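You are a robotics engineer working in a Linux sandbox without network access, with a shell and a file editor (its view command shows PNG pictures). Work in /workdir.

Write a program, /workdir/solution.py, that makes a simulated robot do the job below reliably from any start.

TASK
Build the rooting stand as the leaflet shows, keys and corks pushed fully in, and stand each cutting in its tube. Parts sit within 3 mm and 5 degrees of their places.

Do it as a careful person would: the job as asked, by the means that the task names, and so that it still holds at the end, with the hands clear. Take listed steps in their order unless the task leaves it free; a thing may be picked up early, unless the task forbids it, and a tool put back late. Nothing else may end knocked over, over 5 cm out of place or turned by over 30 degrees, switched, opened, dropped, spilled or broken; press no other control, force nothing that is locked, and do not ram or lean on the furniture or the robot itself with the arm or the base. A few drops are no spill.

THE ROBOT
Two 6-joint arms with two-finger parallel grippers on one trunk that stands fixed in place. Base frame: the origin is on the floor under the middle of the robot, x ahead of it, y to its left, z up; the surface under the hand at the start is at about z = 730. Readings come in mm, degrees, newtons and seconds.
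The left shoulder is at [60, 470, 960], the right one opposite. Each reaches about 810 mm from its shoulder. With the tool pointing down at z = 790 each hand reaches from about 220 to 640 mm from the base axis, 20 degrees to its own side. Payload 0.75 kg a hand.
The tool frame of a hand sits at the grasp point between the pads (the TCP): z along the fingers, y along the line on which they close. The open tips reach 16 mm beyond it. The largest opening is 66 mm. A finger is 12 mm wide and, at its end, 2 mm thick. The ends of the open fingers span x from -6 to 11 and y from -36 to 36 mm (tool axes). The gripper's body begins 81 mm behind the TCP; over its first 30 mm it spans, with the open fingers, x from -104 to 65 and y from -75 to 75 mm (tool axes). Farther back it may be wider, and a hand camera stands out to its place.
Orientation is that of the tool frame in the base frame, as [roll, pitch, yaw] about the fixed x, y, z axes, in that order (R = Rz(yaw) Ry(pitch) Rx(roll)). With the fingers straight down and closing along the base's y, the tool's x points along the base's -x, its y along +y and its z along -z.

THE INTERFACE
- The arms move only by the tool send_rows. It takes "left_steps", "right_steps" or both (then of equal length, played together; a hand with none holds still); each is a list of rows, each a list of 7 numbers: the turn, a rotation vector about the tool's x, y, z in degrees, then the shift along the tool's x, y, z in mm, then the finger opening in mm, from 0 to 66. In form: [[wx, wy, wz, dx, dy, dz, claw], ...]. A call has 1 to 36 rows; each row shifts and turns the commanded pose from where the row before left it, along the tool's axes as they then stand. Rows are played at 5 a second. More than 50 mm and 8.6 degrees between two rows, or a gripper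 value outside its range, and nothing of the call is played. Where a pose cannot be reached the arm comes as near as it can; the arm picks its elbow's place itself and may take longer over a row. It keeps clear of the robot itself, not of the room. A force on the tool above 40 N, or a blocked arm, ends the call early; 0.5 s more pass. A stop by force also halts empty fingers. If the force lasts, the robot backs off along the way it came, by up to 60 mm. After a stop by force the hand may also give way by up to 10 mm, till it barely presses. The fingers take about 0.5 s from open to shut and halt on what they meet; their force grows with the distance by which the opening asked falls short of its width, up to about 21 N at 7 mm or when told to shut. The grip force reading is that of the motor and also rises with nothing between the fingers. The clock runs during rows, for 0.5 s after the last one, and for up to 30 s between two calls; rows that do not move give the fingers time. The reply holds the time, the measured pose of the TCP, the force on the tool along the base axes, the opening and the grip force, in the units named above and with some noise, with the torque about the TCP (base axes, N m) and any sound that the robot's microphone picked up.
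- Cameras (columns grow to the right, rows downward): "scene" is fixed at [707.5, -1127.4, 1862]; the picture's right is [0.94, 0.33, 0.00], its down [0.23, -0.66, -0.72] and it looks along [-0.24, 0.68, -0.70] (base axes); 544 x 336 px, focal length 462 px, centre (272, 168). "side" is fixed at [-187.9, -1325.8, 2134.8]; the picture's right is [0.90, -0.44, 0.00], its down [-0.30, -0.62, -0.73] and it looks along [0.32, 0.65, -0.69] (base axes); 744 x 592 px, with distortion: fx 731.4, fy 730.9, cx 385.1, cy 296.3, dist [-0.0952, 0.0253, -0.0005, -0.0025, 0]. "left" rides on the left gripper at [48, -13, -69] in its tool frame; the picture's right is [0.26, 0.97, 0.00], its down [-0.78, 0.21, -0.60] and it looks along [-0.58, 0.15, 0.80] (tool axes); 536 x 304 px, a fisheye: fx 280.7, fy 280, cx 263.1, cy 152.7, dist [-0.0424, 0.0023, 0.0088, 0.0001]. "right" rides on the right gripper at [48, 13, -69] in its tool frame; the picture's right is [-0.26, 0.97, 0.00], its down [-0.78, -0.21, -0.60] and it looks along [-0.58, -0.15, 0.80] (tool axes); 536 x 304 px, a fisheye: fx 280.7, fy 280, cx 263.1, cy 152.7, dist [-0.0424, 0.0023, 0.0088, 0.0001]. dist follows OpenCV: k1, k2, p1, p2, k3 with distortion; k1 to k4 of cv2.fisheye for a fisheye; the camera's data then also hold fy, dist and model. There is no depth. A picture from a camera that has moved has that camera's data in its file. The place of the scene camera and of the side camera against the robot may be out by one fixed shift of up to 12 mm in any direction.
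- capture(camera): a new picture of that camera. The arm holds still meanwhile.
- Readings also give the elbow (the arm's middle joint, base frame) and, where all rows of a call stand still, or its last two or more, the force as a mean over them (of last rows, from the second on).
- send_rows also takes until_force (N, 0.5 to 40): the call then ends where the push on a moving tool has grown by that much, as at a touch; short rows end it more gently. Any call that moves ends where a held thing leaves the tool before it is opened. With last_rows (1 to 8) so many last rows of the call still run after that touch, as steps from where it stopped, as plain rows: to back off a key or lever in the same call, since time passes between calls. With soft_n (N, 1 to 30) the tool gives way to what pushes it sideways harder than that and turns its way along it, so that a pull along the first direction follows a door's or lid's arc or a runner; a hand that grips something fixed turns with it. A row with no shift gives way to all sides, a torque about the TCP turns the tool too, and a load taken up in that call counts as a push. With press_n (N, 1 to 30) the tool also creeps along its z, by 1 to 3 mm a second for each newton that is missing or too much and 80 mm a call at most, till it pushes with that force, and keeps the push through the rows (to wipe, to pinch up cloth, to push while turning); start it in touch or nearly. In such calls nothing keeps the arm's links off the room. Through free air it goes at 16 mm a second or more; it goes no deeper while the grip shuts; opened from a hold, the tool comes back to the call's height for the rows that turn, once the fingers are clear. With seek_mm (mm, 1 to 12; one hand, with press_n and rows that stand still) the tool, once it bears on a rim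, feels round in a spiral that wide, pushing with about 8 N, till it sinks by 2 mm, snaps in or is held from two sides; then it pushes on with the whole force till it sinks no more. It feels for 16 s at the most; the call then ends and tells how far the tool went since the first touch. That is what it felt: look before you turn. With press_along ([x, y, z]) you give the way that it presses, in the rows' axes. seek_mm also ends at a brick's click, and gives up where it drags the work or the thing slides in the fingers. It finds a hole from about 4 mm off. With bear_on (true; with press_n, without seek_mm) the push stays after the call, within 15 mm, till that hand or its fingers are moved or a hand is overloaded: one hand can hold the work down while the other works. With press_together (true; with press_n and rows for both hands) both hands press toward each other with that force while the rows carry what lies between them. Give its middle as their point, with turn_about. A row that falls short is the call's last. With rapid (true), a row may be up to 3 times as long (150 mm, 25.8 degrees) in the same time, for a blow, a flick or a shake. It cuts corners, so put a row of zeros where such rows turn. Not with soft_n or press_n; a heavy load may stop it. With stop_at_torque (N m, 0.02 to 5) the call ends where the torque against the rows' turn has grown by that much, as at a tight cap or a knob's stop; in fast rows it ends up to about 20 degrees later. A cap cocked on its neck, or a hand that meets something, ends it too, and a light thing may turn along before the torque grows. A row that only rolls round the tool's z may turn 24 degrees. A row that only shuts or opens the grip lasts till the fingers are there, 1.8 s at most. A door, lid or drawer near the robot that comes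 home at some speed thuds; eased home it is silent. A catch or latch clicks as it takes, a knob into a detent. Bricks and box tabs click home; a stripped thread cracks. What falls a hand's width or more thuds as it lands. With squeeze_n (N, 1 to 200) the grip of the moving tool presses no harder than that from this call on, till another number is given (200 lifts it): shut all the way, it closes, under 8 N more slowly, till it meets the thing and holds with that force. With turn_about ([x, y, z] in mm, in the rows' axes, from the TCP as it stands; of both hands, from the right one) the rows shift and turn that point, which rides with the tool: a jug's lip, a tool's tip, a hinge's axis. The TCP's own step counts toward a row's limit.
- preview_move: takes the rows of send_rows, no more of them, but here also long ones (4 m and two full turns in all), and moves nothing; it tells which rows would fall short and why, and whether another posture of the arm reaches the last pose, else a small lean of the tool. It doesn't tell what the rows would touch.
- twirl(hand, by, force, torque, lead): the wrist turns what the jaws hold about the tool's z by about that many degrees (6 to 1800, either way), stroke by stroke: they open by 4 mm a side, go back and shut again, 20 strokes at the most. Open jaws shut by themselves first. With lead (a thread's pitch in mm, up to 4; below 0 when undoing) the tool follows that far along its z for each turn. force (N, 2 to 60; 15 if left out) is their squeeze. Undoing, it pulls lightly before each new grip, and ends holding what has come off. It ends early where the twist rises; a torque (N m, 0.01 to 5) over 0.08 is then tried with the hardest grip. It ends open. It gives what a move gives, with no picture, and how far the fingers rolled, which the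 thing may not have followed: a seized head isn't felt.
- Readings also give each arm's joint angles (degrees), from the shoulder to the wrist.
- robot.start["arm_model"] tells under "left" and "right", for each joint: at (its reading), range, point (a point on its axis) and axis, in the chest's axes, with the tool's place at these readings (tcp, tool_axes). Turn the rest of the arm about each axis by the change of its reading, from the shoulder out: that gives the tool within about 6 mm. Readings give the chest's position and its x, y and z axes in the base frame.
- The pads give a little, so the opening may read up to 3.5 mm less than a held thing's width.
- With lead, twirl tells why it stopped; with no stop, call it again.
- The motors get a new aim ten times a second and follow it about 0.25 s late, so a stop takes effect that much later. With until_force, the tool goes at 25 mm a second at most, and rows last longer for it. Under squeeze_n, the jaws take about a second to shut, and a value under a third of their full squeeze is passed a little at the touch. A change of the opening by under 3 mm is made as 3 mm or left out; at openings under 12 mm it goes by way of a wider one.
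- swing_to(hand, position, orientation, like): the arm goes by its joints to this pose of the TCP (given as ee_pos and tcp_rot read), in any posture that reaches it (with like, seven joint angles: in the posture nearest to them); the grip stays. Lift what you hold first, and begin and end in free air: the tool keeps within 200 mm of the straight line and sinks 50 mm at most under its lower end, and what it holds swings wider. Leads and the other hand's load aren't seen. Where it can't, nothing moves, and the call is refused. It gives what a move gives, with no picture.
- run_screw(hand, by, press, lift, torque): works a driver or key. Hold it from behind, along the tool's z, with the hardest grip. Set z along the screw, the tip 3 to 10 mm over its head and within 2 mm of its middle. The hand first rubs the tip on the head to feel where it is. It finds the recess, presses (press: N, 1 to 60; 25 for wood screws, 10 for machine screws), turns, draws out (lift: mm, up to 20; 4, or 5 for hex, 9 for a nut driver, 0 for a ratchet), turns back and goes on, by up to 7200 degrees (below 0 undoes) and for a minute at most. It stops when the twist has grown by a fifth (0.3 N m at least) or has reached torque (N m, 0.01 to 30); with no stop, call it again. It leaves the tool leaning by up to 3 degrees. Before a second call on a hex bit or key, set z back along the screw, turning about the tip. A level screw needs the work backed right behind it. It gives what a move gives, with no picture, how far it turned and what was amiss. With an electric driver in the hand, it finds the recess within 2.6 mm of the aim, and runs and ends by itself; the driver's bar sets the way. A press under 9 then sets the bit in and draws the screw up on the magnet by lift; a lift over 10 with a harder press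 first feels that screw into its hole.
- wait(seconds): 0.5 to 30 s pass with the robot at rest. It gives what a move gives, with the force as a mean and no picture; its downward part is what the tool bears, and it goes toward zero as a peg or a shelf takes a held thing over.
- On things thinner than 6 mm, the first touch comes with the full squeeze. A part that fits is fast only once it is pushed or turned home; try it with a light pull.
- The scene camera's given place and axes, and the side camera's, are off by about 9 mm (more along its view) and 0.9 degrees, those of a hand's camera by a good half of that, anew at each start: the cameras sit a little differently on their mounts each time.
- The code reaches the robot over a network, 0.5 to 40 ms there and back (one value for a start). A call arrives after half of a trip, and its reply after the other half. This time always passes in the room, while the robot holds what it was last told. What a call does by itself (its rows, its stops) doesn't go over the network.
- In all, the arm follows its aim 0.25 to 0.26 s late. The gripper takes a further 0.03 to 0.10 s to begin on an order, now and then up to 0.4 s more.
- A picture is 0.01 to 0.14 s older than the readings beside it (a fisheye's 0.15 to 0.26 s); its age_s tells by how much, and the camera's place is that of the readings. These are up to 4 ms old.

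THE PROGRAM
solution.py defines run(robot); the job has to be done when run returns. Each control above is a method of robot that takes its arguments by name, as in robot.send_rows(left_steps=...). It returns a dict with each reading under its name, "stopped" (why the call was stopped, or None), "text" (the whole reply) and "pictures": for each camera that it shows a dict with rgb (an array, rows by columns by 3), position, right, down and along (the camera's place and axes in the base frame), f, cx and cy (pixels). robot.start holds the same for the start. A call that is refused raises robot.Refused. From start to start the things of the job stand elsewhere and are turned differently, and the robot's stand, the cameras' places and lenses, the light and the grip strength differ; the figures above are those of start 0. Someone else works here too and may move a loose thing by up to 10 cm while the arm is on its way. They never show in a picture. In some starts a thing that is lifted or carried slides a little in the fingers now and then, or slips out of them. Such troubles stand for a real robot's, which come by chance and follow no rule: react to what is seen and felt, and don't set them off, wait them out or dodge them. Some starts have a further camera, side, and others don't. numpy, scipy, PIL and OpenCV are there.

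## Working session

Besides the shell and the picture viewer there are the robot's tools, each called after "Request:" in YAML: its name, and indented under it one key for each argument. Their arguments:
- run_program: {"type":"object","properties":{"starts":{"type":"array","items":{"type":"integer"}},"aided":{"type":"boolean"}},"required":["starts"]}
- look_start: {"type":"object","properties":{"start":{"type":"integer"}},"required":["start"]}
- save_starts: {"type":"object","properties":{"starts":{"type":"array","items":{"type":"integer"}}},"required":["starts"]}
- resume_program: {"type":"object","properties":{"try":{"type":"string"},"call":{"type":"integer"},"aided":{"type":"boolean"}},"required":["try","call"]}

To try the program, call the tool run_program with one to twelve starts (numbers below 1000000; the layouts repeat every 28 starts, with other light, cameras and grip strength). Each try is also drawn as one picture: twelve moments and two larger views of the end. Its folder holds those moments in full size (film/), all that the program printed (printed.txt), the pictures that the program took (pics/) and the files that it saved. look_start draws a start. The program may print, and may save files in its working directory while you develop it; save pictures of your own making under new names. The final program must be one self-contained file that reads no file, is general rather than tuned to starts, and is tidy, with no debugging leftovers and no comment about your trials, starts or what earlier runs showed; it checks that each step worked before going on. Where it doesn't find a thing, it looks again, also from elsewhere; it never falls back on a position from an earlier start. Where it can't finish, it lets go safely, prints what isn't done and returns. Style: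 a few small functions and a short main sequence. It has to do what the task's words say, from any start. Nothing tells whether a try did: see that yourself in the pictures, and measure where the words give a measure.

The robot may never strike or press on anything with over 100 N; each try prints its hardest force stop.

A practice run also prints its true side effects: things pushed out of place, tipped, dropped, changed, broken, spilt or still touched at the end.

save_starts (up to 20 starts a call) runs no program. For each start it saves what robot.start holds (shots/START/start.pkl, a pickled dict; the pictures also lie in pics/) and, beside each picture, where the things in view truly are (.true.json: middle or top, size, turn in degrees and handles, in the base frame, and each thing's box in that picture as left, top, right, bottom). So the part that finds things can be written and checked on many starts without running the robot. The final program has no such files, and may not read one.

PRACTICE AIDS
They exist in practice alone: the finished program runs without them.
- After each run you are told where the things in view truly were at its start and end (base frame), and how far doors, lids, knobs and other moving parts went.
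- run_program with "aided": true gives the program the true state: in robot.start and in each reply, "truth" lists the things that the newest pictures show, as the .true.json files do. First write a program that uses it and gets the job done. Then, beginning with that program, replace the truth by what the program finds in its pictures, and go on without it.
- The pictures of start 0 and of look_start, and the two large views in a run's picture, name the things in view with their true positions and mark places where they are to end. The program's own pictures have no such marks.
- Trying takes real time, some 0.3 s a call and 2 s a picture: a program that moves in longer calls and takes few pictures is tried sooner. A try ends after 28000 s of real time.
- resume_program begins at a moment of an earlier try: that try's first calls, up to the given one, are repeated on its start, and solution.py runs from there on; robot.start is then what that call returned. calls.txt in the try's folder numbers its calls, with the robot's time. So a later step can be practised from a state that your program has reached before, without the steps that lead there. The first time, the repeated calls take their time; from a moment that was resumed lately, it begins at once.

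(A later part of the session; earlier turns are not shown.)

```bash
cd /workdir; wc -l src/*.py; cat src/a_geom.py src/b_parts.py
```

```text
  186 src/a_geom.py
  129 src/b_parts.py
  168 src/c_view.py
  148 src/d_arm.py
  222 src/e_find.py
  177 src/f_plan.py
  349 src/g_job.py
 1379 total
"""Builds the rooting stand: finds the parts with the hand cameras and fits them one by one.

Lengths are in mm and angles in radians; a pose is a 4x4 matrix in the robot's base frame.
"""
import itertools
from collections import namedtuple
from contextlib import suppress

import cv2
import numpy as np
from numpy.linalg import inv, norm
from scipy.spatial import ConvexHull
from scipy.spatial.transform import Rotation

DEG = np.pi / 180
TABLE = 730.0


# ---------------------------------------------------------------- poses

def pose(turn=(0, 0, 0), place=(0, 0, 0)):
    """Pose from a rotation (vector or matrix) and a place."""
    M = np.eye(4)
    M[:3, :3] = turn if np.ndim(turn) == 2 else cv2.Rodrigues(np.array(turn, float))[0]
    M[:3, 3] = place
    return M


def shift(x=0, y=0, z=0):
    return pose(place=(x, y, z))


def turn(x=0, y=0, z=0):
    return pose((x, y, z))


def spin(axis, angles):
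    """Turns about one of the three axes, by one angle or an array of them."""
    M = np.tile(np.eye(4), (*np.shape(angles), 1, 1))
    i, j = (axis + 1) % 3, (axis + 2) % 3
    M[..., i, i] = M[..., j, j] = np.cos(angles)
    M[..., j, i], M[..., i, j] = np.sin(angles), -np.sin(angles)
    return M


def circle(count):
    return spin(2, np.arange(count) * 2 * np.pi / count)


def apply(M, points):
    """The points as placed by a pose, or by each of an array of poses."""
    points = np.asarray(points)
    return points @ M[..., :3, :3].swapaxes(-1, -2) + (M[..., None, :3, 3] if M.ndim > 2 else M[:3, 3])


def rotvec(M):
    return Rotation.from_matrix(M[:3, :3]).as_rotvec()


def unit(v):
    return v / (norm(v, axis=-1, keepdims=True) + 1e-9)


def adjoint(M):
    """Takes a small (shift, turn) in the frame M to one about the base origin."""
    R = M[:3, :3]
    A = np.zeros((6, 6))
    A[:3, :3] = A[3:, 3:] = R
    A[:3, 3:] = np.cross(M[:3, 3], R.T).T
    return A


class Slack:
    """An uncertain small shift and turn in a chain of poses, with its spread in mm and degrees."""

    def __init__(self, mm=0, degrees=0):
        self.x = np.zeros(6)
        self.keep(mm, degrees)

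    def keep(self, mm, degrees):
        """Takes the present value as the expected one, with a new spread."""
        self.expected = self.x
        self.spread = np.r_[np.ones(3) * mm, np.ones(3) * degrees * DEG]

    @property
    def pose(self):
        return pose(self.x[3:], self.x[:3])


def follow(chain):
    """The pose at the end of a chain of poses and slacks, and the frame of each slack."""
    M, frames = np.eye(4), {}
    for link in chain:
        if isinstance(link, Slack):
            M = frames[link] = M @ link.pose
        else:
            M = M @ link
    return M, frames


# ---------------------------------------------------------------- shapes

BEVELS = unit(np.array([d for d in itertools.product(range(-2, 3), repeat=3) if 2 in np.abs(d)]))


def box(x0, x1, y0, y1, z0, z1):
    return np.array(list(itertools.product((x0, x1), (y0, y1), (z0, z1))), float)


def squared(*levels):
    """Corners of a piece given by (z, half length, half width) at some heights."""
    return np.concatenate([box(-a, a, -b, b, z, z)[::2] for z, a, b in levels])


def turned(*levels):
    """Corners of a round piece given by (z, radius) at some heights."""
    a = np.arange(32) * np.pi / 16
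    return np.concatenate([np.c_[r * np.cos(a), r * np.sin(a), z + 0 * a] for z, r in levels])


def hull_edges(hull, step):
    """Rows of (point, direction, the normals of both faces) along the edges of a convex piece."""
    rows = []
    for i, k in np.ndindex(hull.neighbors.shape):
        j = hull.neighbors[i, k]
        n1, n2 = hull.equations[i, :3], hull.equations[j, :3]
        if i < j and n1 @ n2 < .9995:
            a, b = hull.points[np.delete(hull.simplices[i], k)]
            n = max(1, round(norm(b - a) / step))
            along = a + (np.arange(n)[:, None] + .5) / n * (b - a)
            rows.append(np.c_[along, np.tile(np.r_[unit(np.cross(n1, n2)), n1, n2], (n, 1))])
    return np.concatenate(rows)


class Solid:
    """Convex pieces less convex holes, with points along the edges that a camera may see."""

    def __init__(self, pieces, holes=(), step=2.5):
        hulls = [ConvexHull(p) for p in (*pieces, *holes)]
        planes = [np.unique(h.equations.round(5), axis=0) for h in hulls]
        self.pieces, self.holes = planes[:len(pieces)], planes[len(pieces):]
        self.bevelled = [np.r_[p, np.c_[BEVELS, -(corners @ BEVELS.T).max(0)]] for p, corners in zip(planes, pieces)]
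        self.corners = np.concatenate(pieces)
        self.low, self.high = self.corners.min(0), self.corners.max(0)
        edges = [hull_edges(h, step) for h in hulls]
        self.piece_middle = np.concatenate([h.points.mean(0) + 0 * e[:, :3] for h, e in zip(hulls, edges)])
        self.frames = [e[::4, :3] for e in edges[:len(pieces)]]
        outer = np.concatenate([np.full(len(e), i < len(pieces)) for i, e in enumerate(edges)])
        P, D, N1, N2 = np.split(np.concatenate(edges), 4, 1)
        around = np.arange(16) * np.pi / 8 + .1
        filled = sum(self.distance(P + .3 * (np.cos(a) * N1 + np.sin(a) * np.cross(D, N1))) < 0 for a in around)
        smooth = (N1 * N2).sum(1) > .93
        keep = np.where(smooth, outer & (abs(self.distance(P)) < .05), filled % 8 > 0)
        self.P, self.D, self.N1, self.N2, self.smooth = (a[keep] for a in (P, D, N1, N2, smooth))
        self.piece_middle = self.piece_middle[keep]
        self.jutting = (outer & (filled < 8) | smooth)[keep]

    def distance(self, points, closely=False):
        """Signed distance of points from the surface; off the corners it is too small, unless reckoned closely."""
        flat = points.reshape(-1, 3).T
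        d = np.min([(p[:, :3] @ flat + p[:, 3:]).max(0) for p in (self.bevelled if closely else self.pieces)], 0)
        for p in self.holes:
            d = np.maximum(d, -(p[:, :3] @ flat + p[:, 3:]).max(0))
        return d.reshape(points.shape[:-1])

    def hides(self, points, eye):
        """Which points lie behind this solid, seen from the eye."""
        u = unit(eye - points) + 1e-9
        a, b = (self.low - points) / u, (self.high - points) / u
        near = np.maximum(np.minimum(a, b).max(1), .4)
        far = np.minimum(np.maximum(a, b).min(1), norm(eye - points, axis=1))
        hit = far > near + .3
        if hit.any():
            t = near[hit, None] + (far - near)[hit, None] * np.linspace(.1, .99, 14) ** 1.6
            hit[hit] = self.distance(points[hit, None] + u[hit, None] * t[..., None]).min(1) < -.03
        return hit

    def facing(self, eyes):
        """How far each eye lies in front of the two faces at each edge point."""
        return [eyes @ N.T - (self.P * N).sum(1) for N in (self.N1, self.N2)]

    def edges(self, eye, rim_only):
        """Points and directions of the edges and rounded outlines that face the eye."""
        a, b = self.facing(eye)
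        keep = np.where(self.smooth | rim_only, a * b < 0, ~self.jutting | (a > 0) | (b > 0))
        return self.P[keep], self.D[keep] * np.sign(b[keep, None])


# ---------------------------------------------------------------- parts

SOCKETS = (-52, 0, 52)
MORTISES = (-95, 95)
FINGER = [np.r_[box(-.5, 9.6, -.6, .2, 13, 13), box(-16, 18, 3.4, 20.5, -31.4, -31.4)],
          np.r_[box(-16, 18, 3.4, 20.5, -31.4, -31.4), box(-27, 29, 3.4, 27, -61, -51)]]


def finger_pieces(opening):
    """Corners of both fingertips, then of both fingers' roots, in the tool's frame."""
    return [(piece + [0, opening / 2, 0]) * [1, side, 1] for piece in FINGER for side in (1, -1)]


def plate(width, height, slot, depth):
    sockets = [turned((max(height - 12, 0), 13.4), (height, 13.4)) + [x, 0, 0] for x in SOCKETS]
    slots = [box(x - 6.45, x + 6.45, -slot / 2, slot / 2, height - depth, height) for x in MORTISES]
    return Solid([box(-115, 115, -width / 2, width / 2, 0, height)], sockets + slots)


class Kind:
    """What like parts share. A part's origin is the middle of its foot, as it stands when fitted."""

    def __init__(self, name, colour, solid, symmetry=1, lies=(), bulk=None, mark=None, fixture=False):
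        self.name, self.colour, self.solid, self.bulk = name, colour, solid, bulk or solid
        self.glass, self.symmetries = colour == "glass", circle(symmetry)
        corners = solid.corners if mark is None else mark
        self.middle, self.extent = (corners.min(0) + corners.max(0)) / 2, np.ptp(corners, axis=0)
        self.size = norm(self.extent)
        self.hull = bulk or Solid([corners], step=self.size / 30)
        self.rests = np.array([turn(*np.radians(r)) for r in ((0, 0, 0), *lies)])
        self.headings = spin(2, np.array([-.2, 0, .2])) if fixture else circle(24)
        self.perch = (0, 0) if fixture else (12, 12) if bulk else (0, 14)

    def tilts(self, poses):
        """About which axes such a part may be turned: what stands on its foot stands level."""
        free = (poses[..., 2, 2] < .999) | (self is KEY)
        return np.stack([free, free, free | True], -1)


BASE = Kind("base", "wood", plate(76, 20, 26.7, 15), 2)
WIDE_RAIL = Kind("wide rail", "wood", plate(54, 10, 38.7, 10), 2)
NARROW_RAIL = Kind("narrow rail", "dark wood", plate(44, 10, 26.7, 10), 2)
UPRIGHT = Kind("upright", "wood", Solid(
    [squared((0, 4.5, 11.5), (2, 6, 13), (98.8, 6, 13), (100.8, 4.4, 11.4)), box(-6, 6, -26, 26, 14.4, 36.4),
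     box(-6, 6, -19, 19, 30, 69)], [box(-6, 6, -5.55, 5.55, 80, 91.1)]), 2)
KEY = Kind("key", "brown", Solid(
    [box(-22.3, -5.8, -6.8, 6.8, 0, 21.8), np.r_[box(-7, 20.8, -5, 5, 0, 9.9), box(22.3, 22.3, -3.5, 3.5, 1.3, 8.5)]]),
    1, [(90, 0, 0), (-90, 0, 0)])
TUBE = Kind("tube", "glass", Solid([turned((0, 9), (5, 12.8), (100, 12.8))], [turned((-2000, 9), (100, 11.3))]),
            24, [(0, 55, 0), (0, 85, 0)])
CORK = Kind("cork", "wood", Solid(
    [turned((0, 8.9), (10.6, 10.8)), turned((10.3, 14.4), (21, 14.4))], [turned((18.6, 4), (21, 6.3))]),
    24, [(0, 62, 0)])
STEM = turned((0, 2.8), (142, 2.8))
LEAVES = squared((126, 4, 1), (142, 24, 2), (172, 4, 2))
CUTTINGS = [Kind(f"{c} cutting", c, Solid([STEM]), 2, bulk=Solid([STEM, LEAVES]), mark=LEAVES) for c in ("green", "purple", "red")]
MAT = box(-164, 164, -106, 106, 0, 8)
LEFT_MAT = Kind("mat with the holder", "mat", Solid(
    [box(-164, 164, -107.5, 107.5, 0, 8), box(6, 138, -95, -63, 7, 13)]
    + [box(x - 19.5, x + 19.5, -91.7, -66.3, 12, 27) for x in (28, 116)]), mark=MAT, fixture=True)
RIGHT_MAT = Kind("mat with the racks", "mat", Solid(
    [box(-164.5, 164.5, -104.5, 104.5, 0, 8), box(-119.4, 80.6, 47.4, 91.4, 7, 34), box(-139, 139, -84.5, -48.3, 7, 44.5)],
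    [turned((12, 13.4), (34, 13.4)) + [x - 19.4, 69.4, 0] for x in (-68, 0, 68)]), mark=MAT, fixture=True)
TRAY = Kind("tray", "brown", Solid([box(-150, 150, -110, 110, 0, 38)]), fixture=True)
SHEET = pose((0, 30 * DEG, 0), (0, 0, 2))
LEAFLET = Kind("leaflet", "brown", Solid([np.r_[apply(SHEET, box(0, 1, -210, 210, 0, 297)), box(0, 150, -210, 210, 0, 0)]]),
               mark=apply(SHEET, box(0, 1, -190, -11, 17, 77)), fixture=True)
GAP = Kind("gap before the table", "", Solid([box(-140, 0, y, y + 100, -2, -1) for y in range(-500, 600, 100)], step=10))
CLUTTER = Kind("other things", "", Solid([box(x, x + 110, 140, 300, 0, 60) for x in range(-190, 250, 110)], step=10))

# Where a part may be pinched: the point, the axis along which the fingers close, and the width there.
PINCHES = {
    BASE: [((x, 25.7, 17), 1, 24.6) for x in SOCKETS] + [((26, 0, 17), 0, 25.2)],
    UPRIGHT: [((0, 0, 58), 1, 38), ((0, 0, 58), 0, 12)],
    WIDE_RAIL: [((0, 0, 7), 1, 54)],
    NARROW_RAIL: [((0, 0, 7), 1, 44)],
    KEY: [((-14, 0, 14), 1, 13.6), ((-14, 0, 17), 0, 16.5)],
    TUBE: [((0, 0, z), 1, 25.6) for z in (89, 55, 15)],
    CORK: [((0, 0, 16.5), 1, 28.6)],
    **{kind: [((0, 0, 117), 0, 5.6), ((0, 0, 117), 1, 5.6)] for kind in CUTTINGS}}

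# How a part may be put down on the way: its turns about x and y on the table, and holes in the racks.
SET_DOWN = {KEY: [(0, 0), (25, 0), (-25, 0), (90, 0), (-90, 0)], TUBE: [(0, 90)], CORK: [(0, 0), (0, 62)]}
RACK_HOLES = {TUBE: [(x - 19.4, 69.4, 12) for x in (-68, 0, 68)],
              **{kind: [(x, -66.4, 12) for x in (-98, 0, 98)] for kind in CUTTINGS}}


class Part:
    """A thing that lies loose, or that is carried by an arm or by another part."""

    def __init__(self, kind, M, holder=None):
        self.kind, self.match, self.likeness = kind, 0, 0
        self.put(M, holder)

    def put(self, M, holder=None, mm=(4, 4, 2), degrees=(1, 1, 4), pivot=None):
        """Sets the pose, and how far it may be out along and about the pivot's axes."""
        pivot = shift(*apply(M, self.kind.middle)) if pivot is None else pivot
        self.holder, self.slack = holder, Slack(mm, degrees)
        self.links = [inv(holder.pose) @ pivot if holder else pivot, self.slack, inv(pivot) @ M]

    def chain_in(self, view):
        if self.holder is view.arm:
            return view.hand_chain + self.links
        return self.chain

    def pose_in(self, view):
        return follow(self.chain_in(view))[0]

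    @property
    def chain(self):
        return (self.holder.chain if self.holder else []) + self.links

    @property
    def pose(self):
        return follow(self.chain)[0]

    @property
    def middle(self):
        return apply(self.pose, self.kind.middle)

    @property
    def seen(self):
        """Whether the pictures of the last fit bear this pose out."""
        return self.match > (.645 if self.kind.glass else .57) and self.likeness > .15

    def covers(self, point):
        return self.kind.hull.distance(apply(inv(self.pose), point)) < 6
```

```bash
cd /workdir; cat src/c_view.py src/d_arm.py
```

```text
# ---------------------------------------------------------------- pictures

# Middle and spread of log(red / green), log(blue / green) and log(green), counted from the table's.
COLOURS = {"table": ((0, 0, -.1), (.07, .1, .8)), "grey": ((.12, .21, -.5), (.07, .09, .4)),
           "wood": ((.39, -.23, -.2), (.15, .19, .7)), "dark wood": ((.41, .03, -.65), (.2, .2, .65)),
           "ground": ((.08, .1, -.35), (.2, .25, .7)),
           "brown": ((.55, -.15, -.6), (.35, .6, 1.2)), "green": ((-.3, -.65, -.4), (.25, .4, .9)),
           "purple": ((.62, .7, -1.1), (.3, .35, 1)), "red": ((1.2, .15, -1.3), (.5, .3, 1)),
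           "black": ((.15, .15, -1.9), (.3, .3, 1.2))}


class View:
    """A hand camera's picture, with the chain of poses that leads to the hand."""

    def __init__(self, picture, arm):
        self.arm, self.opening, self.blockers = arm, arm.width, arm.partner.body
        self.hand_slack = Slack(.4, .1)
        self.hand_chain = [*arm.chain, self.hand_slack]
        self.chain = [*self.hand_chain, *arm.mount]
        self.focal = np.array([picture["f"], picture["fy"]])
        self.centre = np.array([picture["cx"], picture["cy"]])
        self.lens = np.r_[picture["dist"][::-1], 1]
        self.rgb = cv2.GaussianBlur(picture["rgb"].astype(np.float32), (0, 0), .6)
        self.shades = {}
        self.update()
        self.mask_fingers()

    def update(self):
        self.pose = follow(self.chain)[0]
        self.hand = follow(self.hand_chain)[0]
        self.eye = self.pose[:3, 3]

    def mask_fingers(self):
        """Marks the pixels that neither a finger nor the picture's border spoils."""
        self.free = np.zeros(self.rgb.shape[:2], np.uint8)
        self.free[4:-4, 4:-4] = 1
        for piece in finger_pieces(self.opening):
            pixels = self.project(apply(self.hand, piece))
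            cv2.fillConvexPoly(self.free, cv2.convexHull(pixels.round().astype(np.int32)), 0)
        self.free = cv2.erode(self.free, np.ones((7, 7), np.uint8))

    def tones(self):
        red, green, blue = cv2.split(np.log(self.rgb + 6))
        return np.dstack([red - green, blue - green, green])

    def shade(self, colour):
        """How much each pixel is of this colour (0 to 255). Glass is what slightly tints the table or a mat."""
        if colour not in self.shades:
            tones = self.tones() - self.arm.table_tone
            if colour == "glass":
                cyan = cv2.GaussianBlur(.57 * tones[..., 1] - tones[..., 0], (0, 0), .7)
                plain = np.float32(abs(cyan) < .04)
                cyan -= cv2.blur(cyan * plain, (61, 61)) / (cv2.blur(plain, (61, 61)) + .05)
                share = np.clip(np.maximum(cyan, -.6 * cyan) / .04 - .25, 0, 1)
            elif colour == "mat":
                share = .5 + self.shade("grey") / 510 - self.shade("table") / 510
            else:
                middle, spread = COLOURS[colour]
                share = 1 / (1 + (((tones - middle) / spread) ** 2).sum(2) ** 3)
            self.shades[colour] = (255 * share).astype(np.uint8)
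        return self.shades[colour]

    def grain(self, blur):
        """How clearly the picture changes along one direction at each pixel, as cosine and sine of twice its angle."""
        if blur not in self.shades:
            dy, dx = np.gradient(np.log(self.rgb + 25), axis=(0, 1))
            sums = np.dstack([(dx * dx - dy * dy).sum(2), 2 * (dx * dy).sum(2), (dx * dx + dy * dy).sum(2)])
            sums = cv2.GaussianBlur(sums * self.free[..., None] / np.sqrt(sums[..., 2:] + 1e-3), (0, 0), blur)
            self.shades[blur] = sums[..., :2] / (sums[..., 2:] + .03 / blur)
        return self.shades[blur]

    def unexplained(self, parts, ground_only):
        """Marks the free pixels that none of these parts covers."""
        mask = self.free * (self.shade("ground") > 128 if ground_only else np.uint8(1))
        for part in parts:
            for frame in part.kind.solid.frames[part.kind.colour == "mat":]:
                pixels = self.project(apply(part.pose_in(self), frame))
                cv2.fillConvexPoly(mask, cv2.convexHull(pixels.round().astype(np.int32)), 0)
        return cv2.erode(mask, np.ones((5, 5), np.uint8))

    def project(self, points):
        C = (points - self.eye) @ self.pose[:3, :3]
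        r = np.hypot(C[..., 0], C[..., 1]) + 1e-9
        a = np.minimum(np.arctan2(r, C[..., 2]), 1.5)
        return C[..., :2] * (a * np.polyval(self.lens, a * a) / r)[..., None] * self.focal + self.centre

    def ray(self, pixels):
        u = (pixels - self.centre) / self.focal
        a = bent = norm(u, axis=-1, keepdims=True)
        for _ in range(5):
            a = bent / np.polyval(self.lens, a * a)
        return np.concatenate([unit(u) * np.sin(a), np.cos(a)], -1) @ self.pose[:3, :3].T

    def normals(self, points, directions):
        """Pixels of edge points, and the picture directions across the edges."""
        pixels = self.project(points)
        return pixels, unit(self.project(points + .2 * directions) - pixels)[..., ::-1] * [1, -1]

    def edge_offsets(self, pixels, across, reach, colour, faint=False):
        """How far across each expected edge the picture has one (or this colour ends), and how sure that is."""
        s = np.linspace(-1, 1, 25) * max(3.5, 2.5 * reach)
        line = pixels[:, None] + across[:, None] * s[:, None]
        image = self.shade(colour) if colour else self.rgb
        values = sum(sample(image, line + t * across[:, None, ::-1] * [1, -1]) / 3 for t in (-1.3, 0, 1.3))
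        fall = values[:, :-2] - values[:, 2:]
        slope = np.maximum(fall, 0) if colour else norm(fall, axis=2) / (s[2] - s[0])
        a, b, c = slope[:, :-2], slope[:, 1:-1], slope[:, 2:]
        at = s[2:-2] + (s[1] - s[0]) * np.clip((a - c) / np.minimum(2 * (a - 2 * b + c), -1e-9), -1, 1)
        contrast = (b / (800 if colour else values[:, 2:-2].mean(2) + 25)) ** 2
        weight = ((b > a) & (b >= c)) * contrast / (contrast + (.001 if faint else .007)) * np.exp(-.5 * (at / reach) ** 2)
        total = weight.sum(1) + 1e-9
        return (weight * at).sum(1) / total, total / (total + .15)


def sample(image, pixels):
    """The image's values at any array of pixels; zero outside."""
    flat = np.zeros((-(-pixels[..., 0].size // 1024), 1024, 2), np.float32)
    flat.reshape(-1, 2)[:pixels[..., 0].size] = pixels.reshape(-1, 2)
    values = cv2.remap(image, flat, None, cv2.INTER_LINEAR).reshape(-1, *image.shape[2:])
    return values[:pixels[..., 0].size].reshape(*pixels.shape[:-1], *image.shape[2:])


def seen_edges(view, part, others, rim_only=False):
    """The part's edge points and directions that nothing hides in this view."""
    M = part.pose_in(view)
    P, D = (part.kind.hull if rim_only else part.kind.solid).edges(apply(inv(M), view.eye), rim_only)
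    keep = sample(view.free, view.project(apply(M, P))) > 0 if part.kind.name != "finger" else P[:, 2] > -29
    for other in (*others, *view.blockers):
        if keep.any() and not other.kind.glass and not (rim_only and other is part):
            back = inv(other.pose_in(view))
            keep[keep] = ~other.kind.solid.hides(apply(back @ M, P[keep]), apply(back, view.eye))
    return P[keep], D[keep]


def adjust(views, parts, slacks, others=(), reaches=(3, 2, 2, 1.5, 1.5, 1, 1, 1), roughly=False):
    """Sets the slacks so that the parts' edges meet those in the pictures; gives how well they do (0 to 1)."""
    columns = {s: slice(6 * i, 6 * i + 6) for i, s in enumerate(slacks)}
    spread = np.concatenate([s.spread for s in slacks]) + 1e-6
    for step, reach in enumerate(reaches):
        if step % 3 == 0:
            edges = {(v, p): seen_edges(v, p, {*parts, *others}, roughly) for v in views for p in parts}
        H, g = np.diag(spread ** -2), np.concatenate([s.expected - s.x for s in slacks]) / spread ** 2
        found = [np.zeros(3)]
        for (view, part), (P, D) in edges.items():
            if len(P) < 6:
                continue
            M, part_frames = follow(part.chain_in(view))
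            P = apply(M, P)
            pixels, across = view.normals(P, D @ M[:3, :3].T)
            offset, weight = view.edge_offsets(pixels, across, reach, roughly and part.kind.colour, part.kind.glass)
            found.append(weight * np.exp(-.5 * offset ** 2))
            pull = np.stack([((view.project(P + e) - pixels) * across).sum(1) for e in np.eye(3) * .01], 1) / .01
            A = np.zeros((6, len(g)))
            for sign, frames in ((1, part_frames), (-1, follow(view.chain)[1])):
                for slack in frames.keys() & columns.keys():
                    A[:, columns[slack]] += sign * adjoint(frames[slack])
            J = np.c_[pull, np.cross(P, pull)]
            weighted = J.T * weight / (1 + reach) ** 2
            H += A.T @ (weighted @ J) @ A
            g += A.T @ (weighted @ offset)
        change = np.linalg.solve(H * spread * spread[:, None], g * spread) * spread
        for slack in slacks:
            slack.x = slack.x + change[columns[slack]]
        for view in views:
            view.update()
    return np.concatenate(found).mean()


# ---------------------------------------------------------------- arms

SHOULDERS = {"left": (60.3, 469.7, 959.8), "right": (60.3, -469.7, 959.8)}
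LINKS = ((0, 0, 0), (0, 0, 0), (59.5, 0, 300), (0, 0, 299.7), (0, 0, 0), (0, 0, 199.6))
AXES = (2, 1, 1, 2, 1, 2)
JOINT_LOW = np.radians([-120, -60, 17, -130, 12, -170])
JOINT_HIGH = np.radians([120, 69, 165, 130, 124, 170])
JOINT_PLAY = np.radians([.16, .9, .48, .15, .22, .17])

HAND_BULK = Kind("hand", "", Solid([np.r_[box(-1, 10, -16, 16, 13, 13), box(-27, 29, -42, 42, -78, -60)],
                                    box(-104, 70, -75, 75, -135, -78), box(-50, 50, -50, 50, -250, -135)], step=50))
FOREARM = Kind("forearm", "", Solid([box(-45, 45, -45, 45, -40, 330)], step=50))


def tool_pose(side, joints, count=6):
    """The tool's pose, or that of the link after so many joints."""
    M = shift(*SHOULDERS[side])
    for i, (link, axis) in enumerate(zip(LINKS[:count], AXES)):
        M = M @ shift(*link) @ spin(axis, joints[..., i])
    return M


def joints_for(side, M):
    """Joint angles for tool poses; a pose out of reach gives a straight elbow."""
    x, y, z = np.moveaxis(M[..., :3, 3] - LINKS[5][2] * M[..., :3, 2] - SHOULDERS[side], -1, 0)
    upper, fore, crook = norm(LINKS[2]), LINKS[3][2], np.arctan2(LINKS[2][0], LINKS[2][2])
    bend = np.arccos(np.clip((x * x + y * y + z * z - upper ** 2 - fore ** 2) / (2 * upper * fore), -1, 1))
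    waist = np.arctan2(y, x)
    lean = np.arctan2(np.hypot(x, y), z) - np.arctan2(fore * np.sin(bend), upper + fore * np.cos(bend))
    W = spin(1, -lean - bend) @ spin(2, -waist) @ M
    return np.stack([waist, lean - crook, bend + crook, np.arctan2(W[..., 1, 2], W[..., 0, 2]),
                     np.arccos(np.clip(W[..., 2, 2], -1, 1)), np.arctan2(W[..., 2, 1], -W[..., 2, 0])], -1)


def sag(joints):
    """How far the arm's weight draws each joint from its aim."""
    upper, fore, hand = np.sin([joints[..., 1] + .2, joints[..., 1:3].sum(-1), joints[..., [1, 2, 4]].sum(-1)])
    return np.stack([0 * hand, .85 * upper + .55 * fore + .15 * hand, .25 * fore + .07 * hand, 0 * hand, .4 * hand, 0 * hand], -1) * DEG


def camera_pose(picture):
    axes = np.c_[picture["right"], picture["down"], picture["along"]]
    return pose(Rotation.from_matrix(axes).as_matrix(), picture["position"])


class Arm:
    """One arm. Its poses are true ones: the joints' readings plus offsets that the pictures give."""

    def __init__(self, robot, side):
        self.robot, self.side = robot, side
        self.offsets = [Slack(0, np.eye(3)[axis] * d) for axis, d in zip(AXES, (.5, .5, .5, 2, 2, 3))]
        self.mount = [inv(self.read_pose(robot.start)) @ camera_pose(robot.start["pictures"][side]), Slack(5, .4)]
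        self.take(robot.start)
        self.aim, self.lag, self.opening = self.reading - sag(self.reading), np.zeros(6), 66

    def read_pose(self, reply):
        rotation = Rotation.from_euler("xyz", reply[f"{self.side}_tcp_rot"], degrees=True)
        return pose(rotation.as_matrix(), reply[f"{self.side}_ee_pos"])

    def take(self, reply):
        self.reading = joints_for(self.side, self.read_pose(reply))
        self.force = np.array(reply[f"{self.side}_contact_force"])
        self.width = reply[f"{self.side}_gripper_width"]

    @property
    def joints(self):
        return self.reading + [s.x.sum() for s in self.offsets]

    @property
    def pose(self):
        return tool_pose(self.side, self.joints)

    @property
    def chain(self):
        links = [(shift(*link) @ spin(axis, q), s) for link, axis, q, s in zip(LINKS, AXES, self.reading, self.offsets)]
        return [shift(*SHOULDERS[self.side]), *itertools.chain(*links)]

    @property
    def body(self):
        return [Part(HAND_BULK, self.pose), Part(FOREARM, tool_pose(self.side, self.joints, 3))]

    def look(self):
        picture = self.robot.capture(camera=self.side)["pictures"][self.side]
        self.reading = joints_for(self.side, camera_pose(picture) @ inv(self.mount[0]))
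        return View(picture, self)

    def send(self, aims, **options):
        """Plays a row for each of these aims of the joints; tells whether all were played."""
        aims = sweep(self.side, [self.aim, *aims], 46, 8)
        for start in range(0, len(aims), 36):
            poses = tool_pose(self.side, np.array([self.aim, *aims[start:start + 36]]))
            rows = [np.r_[rotvec(D) / DEG, D[:3, 3], self.opening].tolist() for D in inv(poses[:-1]) @ poses[1:]]
            reply = self.robot.send_rows(**{f"{self.side}_steps": rows}, **options)
            self.take(reply)
            self.aim = aims[start:start + 36][-1]
            if reply["stopped"] or "out of reach" in reply["text"] or "press_n" in options:
                self.aim = self.reading - sag(self.reading) - self.lag
                return False
        return True

    def follow(self, path, touching=False, **options):
        """Goes through joint angles, leading each joint by the play of its friction."""
        path = np.array([self.joints, *path])
        earlier = path[np.maximum(np.arange(1, len(path)) - 2, 0)]
        lead = JOINT_PLAY * np.clip((path[1:] - earlier) / (.12 * DEG), -1, 1)
        aims = path[1:] + self.reading - self.joints - sag(path[1:]) - self.lag + lead
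        done = self.send([*aims, aims[-1]], **options)
        if done and not touching:
            behind = self.reading - sag(self.reading) - self.aim
            self.lag += .4 * (behind + lead[-1] - self.lag) * abs(lead[-1]) / JOINT_PLAY
            self.lag = np.clip(self.lag, behind - 2 * JOINT_PLAY, behind + 2 * JOINT_PLAY)
        return done

    def line(self, target, step=10, **options):
        """Goes straight to a pose of the tool."""
        start, D = self.pose, inv(self.pose) @ target
        count = int(max(norm(D[:3, 3]) / step, norm(rotvec(D)) / (4 * DEG))) + 1
        poses = [start @ pose(rotvec(D) * t, D[:3, 3] * t) for t in np.arange(1, count + 1) / count]
        return self.follow(joints_for(self.side, np.array(poses)), **options)

    def settle(self, target, tolerance, tries=5):
        """Goes to a pose, again and again till the fingertips and what lies around them are this near."""
        for _ in range(tries):
            self.line(target)
            if norm(apply(self.pose - target, box(-40, 40, 0, 0, 0, 50)), axis=1).max() < tolerance:
                break

    def grip(self, opening, **options):
        if opening != self.opening:
            self.opening = float(opening)
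            self.send([self.aim] * 4, **options)

    def open_and_leave(self, opening):
        self.grip(opening)
        self.line(self.pose @ shift(z=-35))


def sweep(side, corners, mm=34, degrees=6.8):
    """Joint angles in small steps along straight lines in joint space."""
    path = []
    for a, b in zip(corners, corners[1:]):
        M = tool_pose(side, np.linspace(a, b, 11))
        D = inv(M[:-1]) @ M[1:]
        pace = max(norm(D[:, :3, 3], axis=1).max() / mm, Rotation.from_matrix(D[:, :3, :3]).magnitude().max() / DEG / degrees)
        path += list(np.linspace(a, b, int(max(10 * pace, abs(b - a).max() / DEG / degrees)) + 2)[1:])
```

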